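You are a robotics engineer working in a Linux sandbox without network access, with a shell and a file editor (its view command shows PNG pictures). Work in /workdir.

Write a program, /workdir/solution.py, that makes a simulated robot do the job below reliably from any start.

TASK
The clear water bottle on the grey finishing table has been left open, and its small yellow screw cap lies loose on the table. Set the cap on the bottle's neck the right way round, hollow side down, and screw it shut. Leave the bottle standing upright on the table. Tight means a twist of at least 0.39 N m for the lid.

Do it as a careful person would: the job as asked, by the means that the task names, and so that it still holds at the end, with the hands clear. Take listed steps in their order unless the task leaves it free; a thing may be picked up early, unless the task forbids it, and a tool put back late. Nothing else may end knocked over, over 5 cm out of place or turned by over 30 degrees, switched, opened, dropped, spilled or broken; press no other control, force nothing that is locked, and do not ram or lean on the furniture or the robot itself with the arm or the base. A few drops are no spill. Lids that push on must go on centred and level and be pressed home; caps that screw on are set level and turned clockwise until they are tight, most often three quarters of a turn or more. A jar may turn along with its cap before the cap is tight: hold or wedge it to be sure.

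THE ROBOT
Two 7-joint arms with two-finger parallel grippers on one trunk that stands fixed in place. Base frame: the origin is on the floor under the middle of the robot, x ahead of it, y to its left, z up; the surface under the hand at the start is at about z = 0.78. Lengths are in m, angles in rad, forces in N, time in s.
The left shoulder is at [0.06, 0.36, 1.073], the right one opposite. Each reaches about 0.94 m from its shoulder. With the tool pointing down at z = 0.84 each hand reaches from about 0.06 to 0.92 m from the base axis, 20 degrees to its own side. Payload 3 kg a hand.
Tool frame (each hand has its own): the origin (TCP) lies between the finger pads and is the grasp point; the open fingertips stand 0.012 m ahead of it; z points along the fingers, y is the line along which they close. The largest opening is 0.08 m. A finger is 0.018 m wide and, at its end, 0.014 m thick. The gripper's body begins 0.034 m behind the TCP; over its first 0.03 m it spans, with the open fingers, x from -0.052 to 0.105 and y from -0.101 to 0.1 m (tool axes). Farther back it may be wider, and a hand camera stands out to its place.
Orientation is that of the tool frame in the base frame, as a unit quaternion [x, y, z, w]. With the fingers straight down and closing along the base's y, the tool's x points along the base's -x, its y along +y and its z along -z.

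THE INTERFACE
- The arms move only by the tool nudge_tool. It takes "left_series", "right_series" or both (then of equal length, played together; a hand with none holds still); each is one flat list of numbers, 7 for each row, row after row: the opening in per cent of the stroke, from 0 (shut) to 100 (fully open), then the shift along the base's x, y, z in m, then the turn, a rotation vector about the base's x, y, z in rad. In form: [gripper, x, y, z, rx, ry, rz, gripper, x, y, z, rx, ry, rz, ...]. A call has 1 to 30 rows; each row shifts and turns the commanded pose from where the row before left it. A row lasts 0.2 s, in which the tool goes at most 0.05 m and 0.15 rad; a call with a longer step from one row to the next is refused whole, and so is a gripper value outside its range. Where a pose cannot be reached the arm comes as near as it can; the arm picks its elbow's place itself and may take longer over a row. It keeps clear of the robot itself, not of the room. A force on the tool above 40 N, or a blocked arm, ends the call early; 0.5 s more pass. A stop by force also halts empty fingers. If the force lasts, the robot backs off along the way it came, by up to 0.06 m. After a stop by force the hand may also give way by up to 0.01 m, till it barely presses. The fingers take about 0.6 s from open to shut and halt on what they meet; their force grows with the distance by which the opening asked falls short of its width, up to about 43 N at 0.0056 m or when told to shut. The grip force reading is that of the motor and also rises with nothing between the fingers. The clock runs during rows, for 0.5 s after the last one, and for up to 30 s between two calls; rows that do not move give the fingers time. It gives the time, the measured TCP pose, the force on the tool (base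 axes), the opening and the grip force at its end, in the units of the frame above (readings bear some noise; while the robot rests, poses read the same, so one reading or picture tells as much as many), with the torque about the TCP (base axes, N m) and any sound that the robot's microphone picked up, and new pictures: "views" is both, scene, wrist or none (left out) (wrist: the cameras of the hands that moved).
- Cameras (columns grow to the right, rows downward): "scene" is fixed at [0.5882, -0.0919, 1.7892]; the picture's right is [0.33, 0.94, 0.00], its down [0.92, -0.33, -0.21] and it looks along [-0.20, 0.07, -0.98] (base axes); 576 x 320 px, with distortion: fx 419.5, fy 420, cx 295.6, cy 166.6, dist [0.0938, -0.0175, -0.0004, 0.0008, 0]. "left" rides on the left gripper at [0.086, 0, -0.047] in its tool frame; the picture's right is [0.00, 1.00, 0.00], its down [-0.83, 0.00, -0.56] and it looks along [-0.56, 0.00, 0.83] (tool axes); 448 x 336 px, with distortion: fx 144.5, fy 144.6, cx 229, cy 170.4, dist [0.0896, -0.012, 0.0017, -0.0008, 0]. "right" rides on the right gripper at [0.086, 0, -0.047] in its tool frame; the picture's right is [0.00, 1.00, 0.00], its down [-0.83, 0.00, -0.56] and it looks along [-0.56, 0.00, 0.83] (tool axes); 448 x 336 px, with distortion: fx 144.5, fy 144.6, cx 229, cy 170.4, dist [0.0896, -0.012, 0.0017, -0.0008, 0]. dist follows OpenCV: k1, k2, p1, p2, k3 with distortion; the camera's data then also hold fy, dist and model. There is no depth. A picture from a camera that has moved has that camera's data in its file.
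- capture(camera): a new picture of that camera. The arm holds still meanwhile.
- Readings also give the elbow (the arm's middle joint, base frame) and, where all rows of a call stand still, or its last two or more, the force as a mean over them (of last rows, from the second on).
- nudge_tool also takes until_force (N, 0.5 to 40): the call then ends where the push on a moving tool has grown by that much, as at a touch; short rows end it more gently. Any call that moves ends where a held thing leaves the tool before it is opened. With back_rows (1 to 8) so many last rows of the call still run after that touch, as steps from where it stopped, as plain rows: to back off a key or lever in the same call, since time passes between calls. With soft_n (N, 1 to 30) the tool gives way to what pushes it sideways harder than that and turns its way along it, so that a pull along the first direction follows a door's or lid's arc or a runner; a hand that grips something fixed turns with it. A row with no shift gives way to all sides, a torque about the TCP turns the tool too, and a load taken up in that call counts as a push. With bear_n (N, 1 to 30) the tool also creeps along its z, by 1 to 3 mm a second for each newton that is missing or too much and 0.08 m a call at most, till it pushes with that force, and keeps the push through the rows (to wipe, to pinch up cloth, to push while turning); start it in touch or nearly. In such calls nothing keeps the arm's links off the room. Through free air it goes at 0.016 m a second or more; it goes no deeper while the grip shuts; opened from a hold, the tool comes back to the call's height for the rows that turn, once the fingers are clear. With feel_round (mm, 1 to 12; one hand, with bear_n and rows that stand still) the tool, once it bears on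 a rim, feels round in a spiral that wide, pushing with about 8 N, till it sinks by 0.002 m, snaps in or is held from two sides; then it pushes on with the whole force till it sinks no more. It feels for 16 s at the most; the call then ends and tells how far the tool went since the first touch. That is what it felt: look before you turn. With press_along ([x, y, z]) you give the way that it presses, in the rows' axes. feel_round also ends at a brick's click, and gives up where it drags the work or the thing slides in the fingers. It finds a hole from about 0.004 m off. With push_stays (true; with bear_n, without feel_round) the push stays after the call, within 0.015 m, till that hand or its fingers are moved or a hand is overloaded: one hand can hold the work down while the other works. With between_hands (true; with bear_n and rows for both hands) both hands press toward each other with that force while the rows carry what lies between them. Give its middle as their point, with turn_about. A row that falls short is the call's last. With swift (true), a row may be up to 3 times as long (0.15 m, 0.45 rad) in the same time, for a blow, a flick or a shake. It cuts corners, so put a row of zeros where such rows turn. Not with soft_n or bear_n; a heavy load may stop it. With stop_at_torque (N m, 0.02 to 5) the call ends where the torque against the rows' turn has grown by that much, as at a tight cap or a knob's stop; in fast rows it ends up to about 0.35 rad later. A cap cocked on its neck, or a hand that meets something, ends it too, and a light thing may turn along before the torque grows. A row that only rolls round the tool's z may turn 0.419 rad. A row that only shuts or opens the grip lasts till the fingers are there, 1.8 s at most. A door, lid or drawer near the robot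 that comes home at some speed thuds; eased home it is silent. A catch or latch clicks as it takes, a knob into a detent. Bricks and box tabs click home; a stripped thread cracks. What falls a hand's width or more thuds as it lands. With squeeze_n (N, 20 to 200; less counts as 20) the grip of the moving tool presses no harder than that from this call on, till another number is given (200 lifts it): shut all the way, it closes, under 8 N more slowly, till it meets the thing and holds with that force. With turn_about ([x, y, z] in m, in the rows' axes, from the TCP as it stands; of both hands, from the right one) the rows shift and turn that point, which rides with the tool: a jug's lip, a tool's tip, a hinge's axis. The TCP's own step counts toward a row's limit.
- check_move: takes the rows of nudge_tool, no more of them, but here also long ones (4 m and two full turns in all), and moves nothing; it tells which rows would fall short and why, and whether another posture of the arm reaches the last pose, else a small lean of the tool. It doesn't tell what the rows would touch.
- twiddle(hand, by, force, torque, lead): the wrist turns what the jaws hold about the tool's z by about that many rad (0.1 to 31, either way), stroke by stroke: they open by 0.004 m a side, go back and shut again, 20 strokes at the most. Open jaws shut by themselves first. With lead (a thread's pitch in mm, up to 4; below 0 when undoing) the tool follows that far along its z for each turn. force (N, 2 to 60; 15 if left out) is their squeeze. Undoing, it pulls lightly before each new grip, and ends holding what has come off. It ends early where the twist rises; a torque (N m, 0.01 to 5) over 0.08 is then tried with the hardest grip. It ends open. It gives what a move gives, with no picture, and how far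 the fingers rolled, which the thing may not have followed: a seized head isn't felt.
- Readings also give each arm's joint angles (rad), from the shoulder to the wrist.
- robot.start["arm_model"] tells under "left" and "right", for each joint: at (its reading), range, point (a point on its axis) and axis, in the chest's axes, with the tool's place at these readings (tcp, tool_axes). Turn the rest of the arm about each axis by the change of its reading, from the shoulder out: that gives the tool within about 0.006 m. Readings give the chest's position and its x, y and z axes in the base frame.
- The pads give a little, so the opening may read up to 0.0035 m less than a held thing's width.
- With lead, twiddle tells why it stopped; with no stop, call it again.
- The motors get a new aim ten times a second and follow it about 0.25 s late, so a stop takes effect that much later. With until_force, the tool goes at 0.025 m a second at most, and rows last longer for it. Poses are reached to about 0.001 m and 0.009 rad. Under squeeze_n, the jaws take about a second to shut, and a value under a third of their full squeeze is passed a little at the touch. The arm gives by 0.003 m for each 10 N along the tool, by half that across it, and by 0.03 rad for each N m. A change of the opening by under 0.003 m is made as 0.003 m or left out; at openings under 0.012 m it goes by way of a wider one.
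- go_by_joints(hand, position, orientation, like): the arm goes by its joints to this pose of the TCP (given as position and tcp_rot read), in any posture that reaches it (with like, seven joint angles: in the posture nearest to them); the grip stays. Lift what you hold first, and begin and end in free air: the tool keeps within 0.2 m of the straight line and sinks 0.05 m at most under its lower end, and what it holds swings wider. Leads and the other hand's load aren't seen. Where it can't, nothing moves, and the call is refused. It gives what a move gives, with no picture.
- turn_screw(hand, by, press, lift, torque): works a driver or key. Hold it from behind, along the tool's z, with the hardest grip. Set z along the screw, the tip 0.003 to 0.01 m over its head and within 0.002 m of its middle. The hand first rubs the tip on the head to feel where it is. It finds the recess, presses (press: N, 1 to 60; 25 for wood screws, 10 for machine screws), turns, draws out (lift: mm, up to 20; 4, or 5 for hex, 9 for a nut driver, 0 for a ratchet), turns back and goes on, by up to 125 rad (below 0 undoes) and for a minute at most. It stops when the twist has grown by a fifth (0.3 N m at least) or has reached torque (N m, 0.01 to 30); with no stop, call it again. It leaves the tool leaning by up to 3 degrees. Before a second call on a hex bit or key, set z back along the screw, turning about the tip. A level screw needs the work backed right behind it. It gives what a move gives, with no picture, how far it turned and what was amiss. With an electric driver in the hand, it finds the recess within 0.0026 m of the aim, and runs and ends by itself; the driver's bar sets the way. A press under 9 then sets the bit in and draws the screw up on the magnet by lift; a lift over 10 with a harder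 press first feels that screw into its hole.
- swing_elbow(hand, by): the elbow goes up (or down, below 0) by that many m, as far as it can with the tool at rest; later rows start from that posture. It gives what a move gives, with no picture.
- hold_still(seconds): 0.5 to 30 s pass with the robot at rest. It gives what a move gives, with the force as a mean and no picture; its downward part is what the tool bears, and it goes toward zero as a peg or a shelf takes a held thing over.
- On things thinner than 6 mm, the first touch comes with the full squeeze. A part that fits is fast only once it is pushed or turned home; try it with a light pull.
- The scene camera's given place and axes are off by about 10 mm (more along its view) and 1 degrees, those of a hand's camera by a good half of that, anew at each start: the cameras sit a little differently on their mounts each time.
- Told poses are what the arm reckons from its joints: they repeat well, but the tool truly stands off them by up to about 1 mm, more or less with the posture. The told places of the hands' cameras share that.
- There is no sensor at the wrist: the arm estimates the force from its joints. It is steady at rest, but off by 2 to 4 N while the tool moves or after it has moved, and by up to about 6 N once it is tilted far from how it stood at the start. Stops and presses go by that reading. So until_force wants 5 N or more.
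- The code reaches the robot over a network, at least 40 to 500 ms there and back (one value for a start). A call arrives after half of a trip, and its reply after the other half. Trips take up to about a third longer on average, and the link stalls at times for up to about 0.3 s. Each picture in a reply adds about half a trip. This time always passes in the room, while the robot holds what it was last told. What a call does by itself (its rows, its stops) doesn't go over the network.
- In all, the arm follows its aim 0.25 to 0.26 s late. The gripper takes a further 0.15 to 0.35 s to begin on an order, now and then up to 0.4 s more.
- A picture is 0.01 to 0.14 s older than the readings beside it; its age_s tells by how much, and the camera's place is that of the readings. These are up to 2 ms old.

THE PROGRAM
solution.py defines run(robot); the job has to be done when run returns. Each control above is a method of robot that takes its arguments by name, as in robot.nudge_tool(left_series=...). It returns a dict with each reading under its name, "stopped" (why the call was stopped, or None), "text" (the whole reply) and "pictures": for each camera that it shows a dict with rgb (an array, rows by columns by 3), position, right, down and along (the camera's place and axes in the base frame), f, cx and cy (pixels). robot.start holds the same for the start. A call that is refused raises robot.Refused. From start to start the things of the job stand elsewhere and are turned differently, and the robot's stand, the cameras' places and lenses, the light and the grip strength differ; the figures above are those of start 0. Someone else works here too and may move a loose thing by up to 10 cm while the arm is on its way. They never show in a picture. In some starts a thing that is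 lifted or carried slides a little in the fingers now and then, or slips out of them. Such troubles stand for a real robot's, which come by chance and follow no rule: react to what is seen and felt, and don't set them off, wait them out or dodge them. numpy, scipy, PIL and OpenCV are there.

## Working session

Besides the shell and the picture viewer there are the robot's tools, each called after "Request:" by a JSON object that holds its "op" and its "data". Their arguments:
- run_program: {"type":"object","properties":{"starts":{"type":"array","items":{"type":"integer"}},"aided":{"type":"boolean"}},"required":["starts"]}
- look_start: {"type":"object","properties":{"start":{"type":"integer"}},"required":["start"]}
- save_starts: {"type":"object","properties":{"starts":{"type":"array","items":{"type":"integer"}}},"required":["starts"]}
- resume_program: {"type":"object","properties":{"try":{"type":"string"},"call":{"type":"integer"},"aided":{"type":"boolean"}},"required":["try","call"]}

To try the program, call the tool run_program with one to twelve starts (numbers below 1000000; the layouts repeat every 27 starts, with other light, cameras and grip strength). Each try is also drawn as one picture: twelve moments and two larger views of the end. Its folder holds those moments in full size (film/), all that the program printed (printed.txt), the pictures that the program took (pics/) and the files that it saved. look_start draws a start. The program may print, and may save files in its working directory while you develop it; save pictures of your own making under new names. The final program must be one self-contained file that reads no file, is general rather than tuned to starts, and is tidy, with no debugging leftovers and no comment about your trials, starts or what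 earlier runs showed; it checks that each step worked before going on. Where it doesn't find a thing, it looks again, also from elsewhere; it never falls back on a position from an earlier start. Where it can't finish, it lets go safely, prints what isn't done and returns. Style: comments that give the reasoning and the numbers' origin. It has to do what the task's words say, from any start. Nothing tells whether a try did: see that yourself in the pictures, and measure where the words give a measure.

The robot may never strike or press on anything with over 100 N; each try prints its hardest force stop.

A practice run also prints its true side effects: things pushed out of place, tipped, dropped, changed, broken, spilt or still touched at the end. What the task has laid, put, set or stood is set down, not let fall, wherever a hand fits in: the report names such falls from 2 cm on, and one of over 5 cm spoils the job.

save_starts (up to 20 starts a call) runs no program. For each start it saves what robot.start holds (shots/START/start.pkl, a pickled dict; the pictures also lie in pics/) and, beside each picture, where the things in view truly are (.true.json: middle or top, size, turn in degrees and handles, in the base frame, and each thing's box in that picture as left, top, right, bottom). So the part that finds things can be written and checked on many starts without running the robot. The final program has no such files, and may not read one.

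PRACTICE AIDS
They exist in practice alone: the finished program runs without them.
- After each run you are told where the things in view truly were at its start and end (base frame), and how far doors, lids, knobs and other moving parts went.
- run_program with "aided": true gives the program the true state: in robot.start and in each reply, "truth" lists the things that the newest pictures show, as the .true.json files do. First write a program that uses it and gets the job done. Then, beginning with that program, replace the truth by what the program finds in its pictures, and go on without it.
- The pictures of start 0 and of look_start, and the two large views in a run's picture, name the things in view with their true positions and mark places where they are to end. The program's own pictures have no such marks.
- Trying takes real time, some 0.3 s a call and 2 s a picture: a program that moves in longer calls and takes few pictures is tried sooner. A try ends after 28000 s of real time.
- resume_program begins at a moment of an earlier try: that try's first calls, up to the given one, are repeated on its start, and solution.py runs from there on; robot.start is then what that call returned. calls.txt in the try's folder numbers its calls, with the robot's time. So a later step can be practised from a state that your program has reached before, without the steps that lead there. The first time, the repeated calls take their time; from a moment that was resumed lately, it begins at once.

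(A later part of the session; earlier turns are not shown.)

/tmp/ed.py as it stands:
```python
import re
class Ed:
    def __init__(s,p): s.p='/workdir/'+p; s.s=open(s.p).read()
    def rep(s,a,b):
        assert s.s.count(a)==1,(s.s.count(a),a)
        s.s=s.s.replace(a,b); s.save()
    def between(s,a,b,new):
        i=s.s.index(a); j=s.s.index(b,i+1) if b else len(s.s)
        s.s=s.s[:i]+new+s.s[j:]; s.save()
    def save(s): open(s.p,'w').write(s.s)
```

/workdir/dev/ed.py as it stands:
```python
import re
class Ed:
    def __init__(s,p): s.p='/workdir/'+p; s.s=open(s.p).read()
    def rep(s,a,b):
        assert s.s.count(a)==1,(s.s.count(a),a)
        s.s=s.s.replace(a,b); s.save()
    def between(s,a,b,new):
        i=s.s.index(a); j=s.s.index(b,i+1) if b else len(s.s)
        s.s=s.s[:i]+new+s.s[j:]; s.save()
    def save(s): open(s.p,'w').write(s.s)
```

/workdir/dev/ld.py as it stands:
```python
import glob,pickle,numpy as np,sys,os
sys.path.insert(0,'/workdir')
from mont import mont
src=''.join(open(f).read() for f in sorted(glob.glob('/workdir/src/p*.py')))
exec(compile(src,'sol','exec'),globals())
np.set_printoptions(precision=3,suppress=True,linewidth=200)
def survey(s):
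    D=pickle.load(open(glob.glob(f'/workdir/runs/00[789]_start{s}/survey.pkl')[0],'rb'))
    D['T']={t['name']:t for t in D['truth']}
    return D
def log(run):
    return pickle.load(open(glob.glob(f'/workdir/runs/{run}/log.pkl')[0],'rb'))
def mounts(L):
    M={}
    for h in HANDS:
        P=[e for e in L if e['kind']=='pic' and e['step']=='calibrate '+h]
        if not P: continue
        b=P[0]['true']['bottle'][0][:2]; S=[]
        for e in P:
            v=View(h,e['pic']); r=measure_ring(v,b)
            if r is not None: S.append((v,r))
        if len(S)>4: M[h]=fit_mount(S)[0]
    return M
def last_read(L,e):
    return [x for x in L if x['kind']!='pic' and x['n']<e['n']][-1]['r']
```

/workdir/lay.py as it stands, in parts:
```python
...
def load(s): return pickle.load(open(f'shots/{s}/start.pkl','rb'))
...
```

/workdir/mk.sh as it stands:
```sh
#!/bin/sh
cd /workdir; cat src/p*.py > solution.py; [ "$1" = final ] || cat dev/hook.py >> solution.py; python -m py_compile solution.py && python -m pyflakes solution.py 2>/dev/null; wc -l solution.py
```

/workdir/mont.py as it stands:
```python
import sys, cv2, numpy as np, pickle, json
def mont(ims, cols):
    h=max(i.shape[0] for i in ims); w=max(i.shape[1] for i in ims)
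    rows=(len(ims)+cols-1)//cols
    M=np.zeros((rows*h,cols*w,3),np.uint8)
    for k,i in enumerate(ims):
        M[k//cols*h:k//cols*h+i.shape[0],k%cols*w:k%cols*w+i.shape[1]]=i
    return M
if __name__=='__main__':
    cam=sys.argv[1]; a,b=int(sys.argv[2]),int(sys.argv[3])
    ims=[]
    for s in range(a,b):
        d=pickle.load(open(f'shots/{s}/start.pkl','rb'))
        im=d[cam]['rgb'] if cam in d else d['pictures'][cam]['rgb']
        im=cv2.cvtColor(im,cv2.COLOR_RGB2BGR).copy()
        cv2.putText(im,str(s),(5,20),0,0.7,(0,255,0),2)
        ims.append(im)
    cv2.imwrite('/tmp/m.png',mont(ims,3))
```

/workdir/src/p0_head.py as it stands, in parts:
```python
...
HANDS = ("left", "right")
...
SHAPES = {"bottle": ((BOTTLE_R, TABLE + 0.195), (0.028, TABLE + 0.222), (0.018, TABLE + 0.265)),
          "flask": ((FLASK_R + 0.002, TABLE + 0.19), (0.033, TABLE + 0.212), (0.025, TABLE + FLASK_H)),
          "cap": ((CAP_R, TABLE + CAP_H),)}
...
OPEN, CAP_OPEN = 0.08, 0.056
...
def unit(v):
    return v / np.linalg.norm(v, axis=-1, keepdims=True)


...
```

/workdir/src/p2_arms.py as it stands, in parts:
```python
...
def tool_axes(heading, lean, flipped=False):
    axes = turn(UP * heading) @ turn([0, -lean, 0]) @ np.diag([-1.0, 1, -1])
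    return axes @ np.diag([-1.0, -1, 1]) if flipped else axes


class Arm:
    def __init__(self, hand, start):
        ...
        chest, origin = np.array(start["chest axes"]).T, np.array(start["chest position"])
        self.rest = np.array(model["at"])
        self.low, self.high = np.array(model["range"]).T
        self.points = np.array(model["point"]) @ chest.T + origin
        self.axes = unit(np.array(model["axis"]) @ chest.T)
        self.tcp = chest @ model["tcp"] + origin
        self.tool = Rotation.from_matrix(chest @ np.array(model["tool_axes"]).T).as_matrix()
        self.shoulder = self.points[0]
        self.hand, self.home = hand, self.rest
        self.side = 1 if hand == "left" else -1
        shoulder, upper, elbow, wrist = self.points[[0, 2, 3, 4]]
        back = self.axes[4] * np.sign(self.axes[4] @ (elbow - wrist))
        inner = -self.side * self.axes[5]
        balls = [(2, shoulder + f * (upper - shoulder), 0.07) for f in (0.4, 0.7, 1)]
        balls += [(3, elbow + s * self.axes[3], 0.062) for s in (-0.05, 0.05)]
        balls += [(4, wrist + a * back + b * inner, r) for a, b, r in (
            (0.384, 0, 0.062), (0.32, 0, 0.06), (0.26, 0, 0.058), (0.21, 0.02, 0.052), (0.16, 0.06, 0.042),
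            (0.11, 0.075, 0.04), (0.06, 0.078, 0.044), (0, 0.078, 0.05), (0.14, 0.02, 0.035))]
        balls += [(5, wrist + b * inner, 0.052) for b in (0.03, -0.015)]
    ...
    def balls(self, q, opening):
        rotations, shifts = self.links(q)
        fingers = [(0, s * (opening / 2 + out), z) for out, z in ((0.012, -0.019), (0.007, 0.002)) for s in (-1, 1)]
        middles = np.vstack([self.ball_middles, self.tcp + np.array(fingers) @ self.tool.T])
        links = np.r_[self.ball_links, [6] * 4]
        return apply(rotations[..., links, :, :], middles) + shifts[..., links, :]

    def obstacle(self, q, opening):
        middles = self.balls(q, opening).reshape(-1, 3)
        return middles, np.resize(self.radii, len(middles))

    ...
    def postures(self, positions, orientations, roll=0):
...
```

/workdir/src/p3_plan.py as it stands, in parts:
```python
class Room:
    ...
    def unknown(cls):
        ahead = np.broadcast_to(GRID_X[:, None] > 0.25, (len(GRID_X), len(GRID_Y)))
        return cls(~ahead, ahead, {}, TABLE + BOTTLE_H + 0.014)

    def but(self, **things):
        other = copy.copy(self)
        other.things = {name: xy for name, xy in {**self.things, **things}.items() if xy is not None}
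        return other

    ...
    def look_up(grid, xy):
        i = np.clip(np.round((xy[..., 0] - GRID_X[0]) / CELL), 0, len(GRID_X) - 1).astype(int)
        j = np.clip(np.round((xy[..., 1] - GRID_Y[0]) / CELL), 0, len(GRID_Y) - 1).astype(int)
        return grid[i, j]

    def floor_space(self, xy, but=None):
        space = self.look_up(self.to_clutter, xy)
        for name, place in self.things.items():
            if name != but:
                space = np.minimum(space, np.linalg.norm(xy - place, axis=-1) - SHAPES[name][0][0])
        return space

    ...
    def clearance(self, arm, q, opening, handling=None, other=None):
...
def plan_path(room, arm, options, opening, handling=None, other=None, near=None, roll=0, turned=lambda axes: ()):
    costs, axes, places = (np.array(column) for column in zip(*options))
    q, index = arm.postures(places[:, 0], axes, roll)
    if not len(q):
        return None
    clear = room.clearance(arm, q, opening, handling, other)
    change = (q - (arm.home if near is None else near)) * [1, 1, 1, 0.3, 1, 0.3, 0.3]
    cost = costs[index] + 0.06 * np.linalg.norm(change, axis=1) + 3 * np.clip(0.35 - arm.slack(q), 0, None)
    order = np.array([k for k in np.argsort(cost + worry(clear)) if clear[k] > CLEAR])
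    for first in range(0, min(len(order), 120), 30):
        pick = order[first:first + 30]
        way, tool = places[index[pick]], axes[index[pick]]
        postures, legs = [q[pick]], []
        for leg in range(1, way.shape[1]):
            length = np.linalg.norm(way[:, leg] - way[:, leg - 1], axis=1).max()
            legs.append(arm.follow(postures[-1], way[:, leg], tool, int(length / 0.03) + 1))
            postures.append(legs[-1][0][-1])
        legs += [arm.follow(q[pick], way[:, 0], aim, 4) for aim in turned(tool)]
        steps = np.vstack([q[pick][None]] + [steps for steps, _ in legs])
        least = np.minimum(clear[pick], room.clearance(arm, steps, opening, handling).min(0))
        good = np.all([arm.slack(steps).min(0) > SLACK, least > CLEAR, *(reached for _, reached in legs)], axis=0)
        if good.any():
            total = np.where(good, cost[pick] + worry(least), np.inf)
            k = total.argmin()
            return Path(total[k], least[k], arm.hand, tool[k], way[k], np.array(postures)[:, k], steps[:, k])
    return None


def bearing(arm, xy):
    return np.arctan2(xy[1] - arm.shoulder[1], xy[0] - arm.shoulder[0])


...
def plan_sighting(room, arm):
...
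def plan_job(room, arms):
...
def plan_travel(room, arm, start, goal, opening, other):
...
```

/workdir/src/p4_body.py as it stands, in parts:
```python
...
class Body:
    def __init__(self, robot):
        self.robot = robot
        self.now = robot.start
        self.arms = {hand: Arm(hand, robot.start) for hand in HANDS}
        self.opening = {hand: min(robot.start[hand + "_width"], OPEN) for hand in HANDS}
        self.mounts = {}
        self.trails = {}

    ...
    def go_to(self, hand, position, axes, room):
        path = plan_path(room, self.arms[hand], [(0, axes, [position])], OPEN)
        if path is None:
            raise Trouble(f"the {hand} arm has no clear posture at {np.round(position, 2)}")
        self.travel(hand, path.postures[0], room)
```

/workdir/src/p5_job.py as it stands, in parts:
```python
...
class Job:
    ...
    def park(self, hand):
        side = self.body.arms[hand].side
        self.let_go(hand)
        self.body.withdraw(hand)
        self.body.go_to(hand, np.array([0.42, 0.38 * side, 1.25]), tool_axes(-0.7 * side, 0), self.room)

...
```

```bash
cd /workdir/dev && cat > t18.py <<'E'
from ld import *
import time
RM=pickle.load(open('rooms.pkl','rb'))
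def travel(room,arm,q,goal,other,qo):
    ob=(other.balls(qo,OPEN),other.radii); least=1; n=0
    for n in range(20):
        if np.abs(goal-q).max()<.08: return least,n
        way=plan_travel(room,arm,q,goal,OPEN,ob)
        if way is None: return None,n
        hops=np.ceil(np.abs(way[0]-q).max()/.7); q2=q+(way[0]-q)/hops
        least=min(least,room.clearance(arm,np.linspace(q,q2,10),OPEN,other=ob).min()); q=q2
    return None,n
def check(room,A,tag):
    park={h:plan_path(room,a,[(0,tool_axes(-.7*a.side,0),[np.array([.42,.38*a.side,1.25])])],OPEN).postures[0] for h,a in A.items()}
    O={'left':'right','right':'left'}; out=[]
    def tr(name,h,a,b,qo=None):
        c,n=travel(room,A[h],a,b,A[O[h]],park[O[h]] if qo is None else qo)
        if c is None: out.append(f'{name}:FAIL{n}')
        elif c<.018 or n>9: out.append(f'{name}:{c*1e3:.0f}mm/{n}')
    def both(name,p,qo=None):
        tr(name+'>',p.hand,park[p.hand],p.postures[-1],qo); tr(name+'<',p.hand,p.postures[-1],park[p.hand],qo)
        o=A[O[p.hand]]; c=Room.clearance(room.but(bottle=None,flask=None,cap=None),A[p.hand],p.swept,OPEN,other=(o.balls(park[o.hand] if qo is None else qo,OPEN),o.radii)).min()
        if c<.015: out.append(f'{name} sweeps other {c*1e3:.0f}')
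    for h in HANDS:
        s=plan_sighting(room,A[h])
        if s: both('sight'+h[0],s)
        else: out.append('nosight'+h[0])
    t0=time.time(); p=plan_job(room,A); dt=time.time()-t0
    if not p: print(tag,'NO PLAN',{k:np.round(v,2).tolist() for k,v in room.things.items()},out,flush=True); return
    P=p.paths
    for n in 'flask','bottle':
        if n in P: both(n,P[n]); room=room.but(**{n:P[n].places[0,:2]})
    both('pick',P['pick']); tr('pick-seat',P['pick'].hand,P['pick'].postures[-1],P['seat'].postures[-1]); both('seat',P['seat'])
    room=room.but(cap=None); both('hold',P['hold']); both('screw',P['screw'],P['hold'].postures[1])
    print(tag,'%.1f'%p.cost,[k for k in P if k in('flask','bottle')],'%.0fs'%dt,out,flush=True)
if __name__=='__main__':
  mode,part=sys.argv[1],int(sys.argv[2])
  for s,d in list(RM.items())[part::2]:
    room=Room(d['bare'],d['table'],d['th']); A={h:Arm(h,d['start']) for h in HANDS}
    if mode=='base': check(room,A,s); continue
    rng=np.random.default_rng(s+1000*int(sys.argv[3]))
    for k in range(200):
        xy=room.things[mode]+rng.uniform(.05,.10 if mode!='cap' else .13)*unit(rng.normal(size=2)); r=SHAPES[mode][0][0]
        if room.floor_space(xy,mode)>r+.005 and room.look_up(room.to_edge,xy)>r+.005: break
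    check(room.but(**{mode:xy}),A,s)
E
(python t18.py base 0 > /tmp/a.txt & python t18.py base 1 > /tmp/b.txt; wait); sort -n /tmp/a.txt /tmp/b.txt
```

```text
0 0.3 [] 0s []
1 1.6 [] 1s []
2 0.8 [] 0s []
3 1.3 [] 1s []
4 0.5 [] 0s []
5 0.9 [] 1s []
6 3.4 [] 23s []
7 4.5 ['flask'] 29s ['sightl>:FAIL0', 'sightl<:-9mm/3', 'sightl sweeps other -9']
8 3.9 ['flask'] 48s []
9 3.6 [] 8s []
10 1.4 [] 1s []
11 1.8 [] 1s []
12 3.4 ['bottle'] 7s []
13 1.8 [] 1s []
14 1.3 [] 0s []
15 1.9 [] 1s []
16 3.8 ['flask'] 47s []
17 4.0 ['bottle'] 20s []
18 1.0 [] 1s []
19 0.3 [] 0s []
20 2.2 ['bottle'] 15s []
21 0.7 [] 0s []
22 1.9 [] 1s []
23 1.0 [] 0s []
24 3.7 ['flask'] 38s []
25 1.1 [] 1s ['sightl>:9mm/3', 'sightl<:9mm/3', 'sightl sweeps other 9', 'pick-seat:11mm/6', 'seat>:11mm/3', 'seat<:11mm/3', 'seat sweeps other 11']
26 0.5 [] 0s []
```

```bash
cd /workdir/dev && python - <<'E'
from ed import Ed
e=Ed('src/p3_plan.py')
e.rep("room.clearance(arm, steps, opening, handling).min(0))","room.clearance(arm, steps, opening, handling, arm.partner).min(0))")
e.rep('''def bearing(arm, xy):''','''def make_arms(start):
    arms = {hand: Arm(hand, start) for hand in HANDS}
    for arm in arms.values():
        option = 0, tool_axes(0, 0), [np.array([0.34, 0.5 * arm.side, 1.3])]
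        arm.parked = plan_path(Room.unknown(), arm, [option], OPEN).postures[0]
    for arm, other in itertools.permutations(arms.values()):
        arm.partner = other.obstacle(other.parked, OPEN)
    return arms


def bearing(arm, xy):''')
e=Ed('src/p2_arms.py')
e.rep('''        self.hand, self.home = hand, self.rest
''','''        self.hand, self.home = hand, self.rest
        self.parked = self.partner = None
''')
e=Ed('src/p4_body.py')
e.rep("self.arms = {hand: Arm(hand, robot.start) for hand in HANDS}","self.arms = make_arms(robot.start)")
e=Ed('src/p5_job.py')
e.rep('''        side = self.body.arms[hand].side
        self.let_go''','''        self.let_go''')
e.rep("self.body.go_to(hand, np.array([0.42, 0.38 * side, 1.25]), tool_axes(-0.7 * side, 0), self.room)","self.body.travel(hand, self.body.arms[hand].parked, self.room)")
e=Ed('dev/t18.py')
e.between("    park={h:plan_path","    O={","    park={h:a.parked for h,a in A.items()}\n")
e.rep("A={h:Arm(h,d['start']) for h in HANDS}","A=make_arms(d['start'])")
e=Ed('dev/t6.py'); e.rep("A={h:Arm(h,d['start']) for h in HANDS}","A=make_arms(d['start'])")
E
python - <<'E'
from ld import *
RM=pickle.load(open('rooms.pkl','rb'))
for s in 0,1,2:
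  A=make_arms(RM[s]['start'])
  for h,a in A.items(): b=a.balls(a.parked,OPEN); print(a.rest,a.parked,Room.unknown().clearance(a,a.parked,OPEN),b.min(0),b.max(0))
E
(python t18.py base 0 > /tmp/a.txt & python t18.py base 1 > /tmp/b.txt; wait); sort -n /tmp/a.txt /tmp/b.txt
```

```text
[ 0.258 -0.027  0.089  1.774  0.002  1.394  0.346] [-0.534 -0.706  0.041  2.123  0.027  1.724 -0.498] 0.0533968377772823 [-0.117  0.241  1.169] [0.373 0.587 1.512]
[ 0.096 -0.069  0.098  1.848  0.007  1.363  0.192] [-0.533 -0.705  0.042  2.123  0.028  1.724 -0.498] 0.05337089628156663 [-0.117 -0.587  1.169] [ 0.373 -0.241  1.512]
[ 0.135 -0.045  0.113  1.85   0.004  1.336  0.246] [-0.533 -0.706  0.041  2.123  0.027  1.724 -0.498] 0.05347453497641305 [-0.117  0.241  1.169] [0.373 0.587 1.512]
[ 0.094 -0.4    0.082  2.079  0.031  1.465  0.166] [-0.533 -0.706  0.041  2.123  0.027  1.724 -0.498] 0.0535340377566583 [-0.116 -0.587  1.169] [ 0.373 -0.241  1.512]
[ 0.31  -0.013  0.087  1.772  0.001  1.382  0.396] [-0.533 -0.707  0.041  2.124  0.027  1.724 -0.498] 0.05350929334953877 [-0.116  0.241  1.169] [0.373 0.587 1.512]
[ 0.085 -0.585  0.082  2.324  0.046  1.402  0.146] [-0.532 -0.706  0.04   2.123  0.026  1.724 -0.498] 0.05350837542756806 [-0.116 -0.587  1.169] [ 0.373 -0.241  1.512]
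0 0.3 [] 0s []
1 1.6 [] 1s []
2 0.8 [] 0s []
3 1.3 [] 1s []
4 0.5 [] 0s []
5 0.9 [] 1s []
6 3.4 [] 26s []
7 4.5 ['flask'] 32s []
8 3.9 ['flask'] 52s []
9 3.6 [] 8s []
10 1.4 [] 1s []
11 1.8 [] 1s []
12 3.4 ['bottle'] 8s []
13 1.8 [] 1s []
14 1.3 [] 0s []
15 1.9 [] 1s []
16 3.8 ['flask'] 49s []
17 4.0 ['bottle'] 22s []
18 1.0 [] 1s []
19 0.3 [] 0s []
20 2.2 ['bottle'] 15s []
21 0.7 [] 0s []
22 1.9 [] 1s []
23 1.0 [] 0s []
24 3.7 ['flask'] 38s []
25 1.1 [] 1s []
26 0.5 [] 0s []
```

```bash
cd /workdir/dev && sed -i 's/np.array(\[0.34, 0.5 \* arm.side, 1.3\])/np.array([0.4, 0.5 * arm.side, 1.26])/' ../src/p3_plan.py && python - <<'E'
from ld import *
RM=pickle.load(open('rooms.pkl','rb'))
for s in 0,:
  A=make_arms(RM[s]['start'])
  for h,a in A.items(): b=a.balls(a.parked,OPEN); print(a.rest,a.parked,Room.unknown().clearance(a,a.parked,OPEN),b.min(0),b.max(0))
E
cd ..; ./mk.sh; cd dev; (for m in base cap bottle flask; do python t18.py $m 0 0 > /tmp/${m}0.txt & python t18.py $m 1 0 > /tmp/${m}1.txt; wait; done) ; for m in base cap bottle flask; do echo $m; sort -n /tmp/${m}[01].txt | grep -v "\[\]$"; done
```

```text
[ 0.258 -0.027  0.089  1.774  0.002  1.394  0.346] [-0.072 -0.599 -0.222  2.143 -0.124  1.586 -0.258] 0.0523543848023825 [-0.118  0.322  1.177] [0.433 0.587 1.472]
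[ 0.096 -0.069  0.098  1.848  0.007  1.363  0.192] [-0.071 -0.597 -0.221  2.142 -0.124  1.585 -0.258] 0.05236270064311996 [-0.118 -0.587  1.177] [ 0.433 -0.322  1.472]
1371 solution.py
Still running in the background as job /tmp/bash_jobs.1000/90fb5f5dc745 (pid 5102).
```

```bash
cat /tmp/bash_jobs.1000/90fb5f5dc745/stdout; for m in cap bottle; do echo $m; sort -n /tmp/${m}[01].txt | cut -c1-30 | tr '\n' ';'; done
```

```text
[ 0.258 -0.027  0.089  1.774  0.002  1.394  0.346] [-0.072 -0.599 -0.222  2.143 -0.124  1.586 -0.258] 0.0523543848023825 [-0.118  0.322  1.177] [0.433 0.587 1.472]
[ 0.096 -0.069  0.098  1.848  0.007  1.363  0.192] [-0.071 -0.597 -0.221  2.142 -0.124  1.585 -0.258] 0.05236270064311996 [-0.118 -0.587  1.177] [ 0.433 -0.322  1.472]
1371 solution.py
base
13 1.8 [] 1s ['screw<:17mm/4']
cap
13 1.6 [] 1s ['screw<:17mm/4']
bottle
13 1.7 [] 2s ['sightr>:16mm/5']
flask
13 1.5 [] 1s ['screw<:17mm/4']
cap
0 0.3 [] 0s [];1 2.6 [] 2s [];2 1.1 [] 0s [];3 1.0 [] 1s [];4 0.6 [] 0s [];5 0.4 [] 0s [];6 3.4 [] 21s [];7 3.7 ['flask'] 2s [];8 4.6 ['flask'] 47s [];9 NO PLAN {'bottle': [0.71, -0;10 2.9 ['flask'] 39s [];11 2.3 [] 2s [];12 3.4 ['bottle'] 9s [];13 1.6 [] 1s ['screw<:17mm/4'];14 2.1 [] 9s [];15 3.8 [] 14s [];16 3.5 ['flask'] 41s [];17 3.5 ['flask'] 20s [];18 0.7 [] 0s [];19 0.3 [] 0s [];20 2.6 [] 3s [];21 3.3 ['flask'] 14s [];22 3.5 ['flask'] 12s [];23 2.6 ['flask'] 12s [];24 2.8 ['bottle'] 16s [];25 4.1 ['flask'] 12s [];26 0.4 [] 0s [];bottle
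0 0.3 [] 0s [];1 1.3 [] 1s [];2 1.0 [] 1s [];3 2.0 [] 1s [];4 0.4 [] 0s [];5 0.5 [] 0s [];6 1.6 [] 1s [];7 NO PLAN {'bottle': [0.69, -0;8 6.5 ['flask'] 41s [];9 5.9 ['bottle'] 9s [];10 1.7 [] 1s [];11 3.0 ['bottle'] 5s [];12 4.3 ['bottle'] 9s [];13 1.7 [] 2s ['sightr>:16mm/5';14 1.4 [] 1s [];15 5.7 ['bottle'] 13s [];16 4.8 ['flask'] 31s [];17 4.9 ['bottle'] 21s [];18 1.0 [] 0s [];19 0.7 [] 0s [];20 3.2 ['bottle'] 12s [];21 0.9 [] 0s [];22 1.8 [] 1s [];23 3.1 ['bottle'] 4s [];24 4.0 ['flask'] 37s [];25 2.6 ['bottle'] 9s [];26 0.4 [] 0s [];
```

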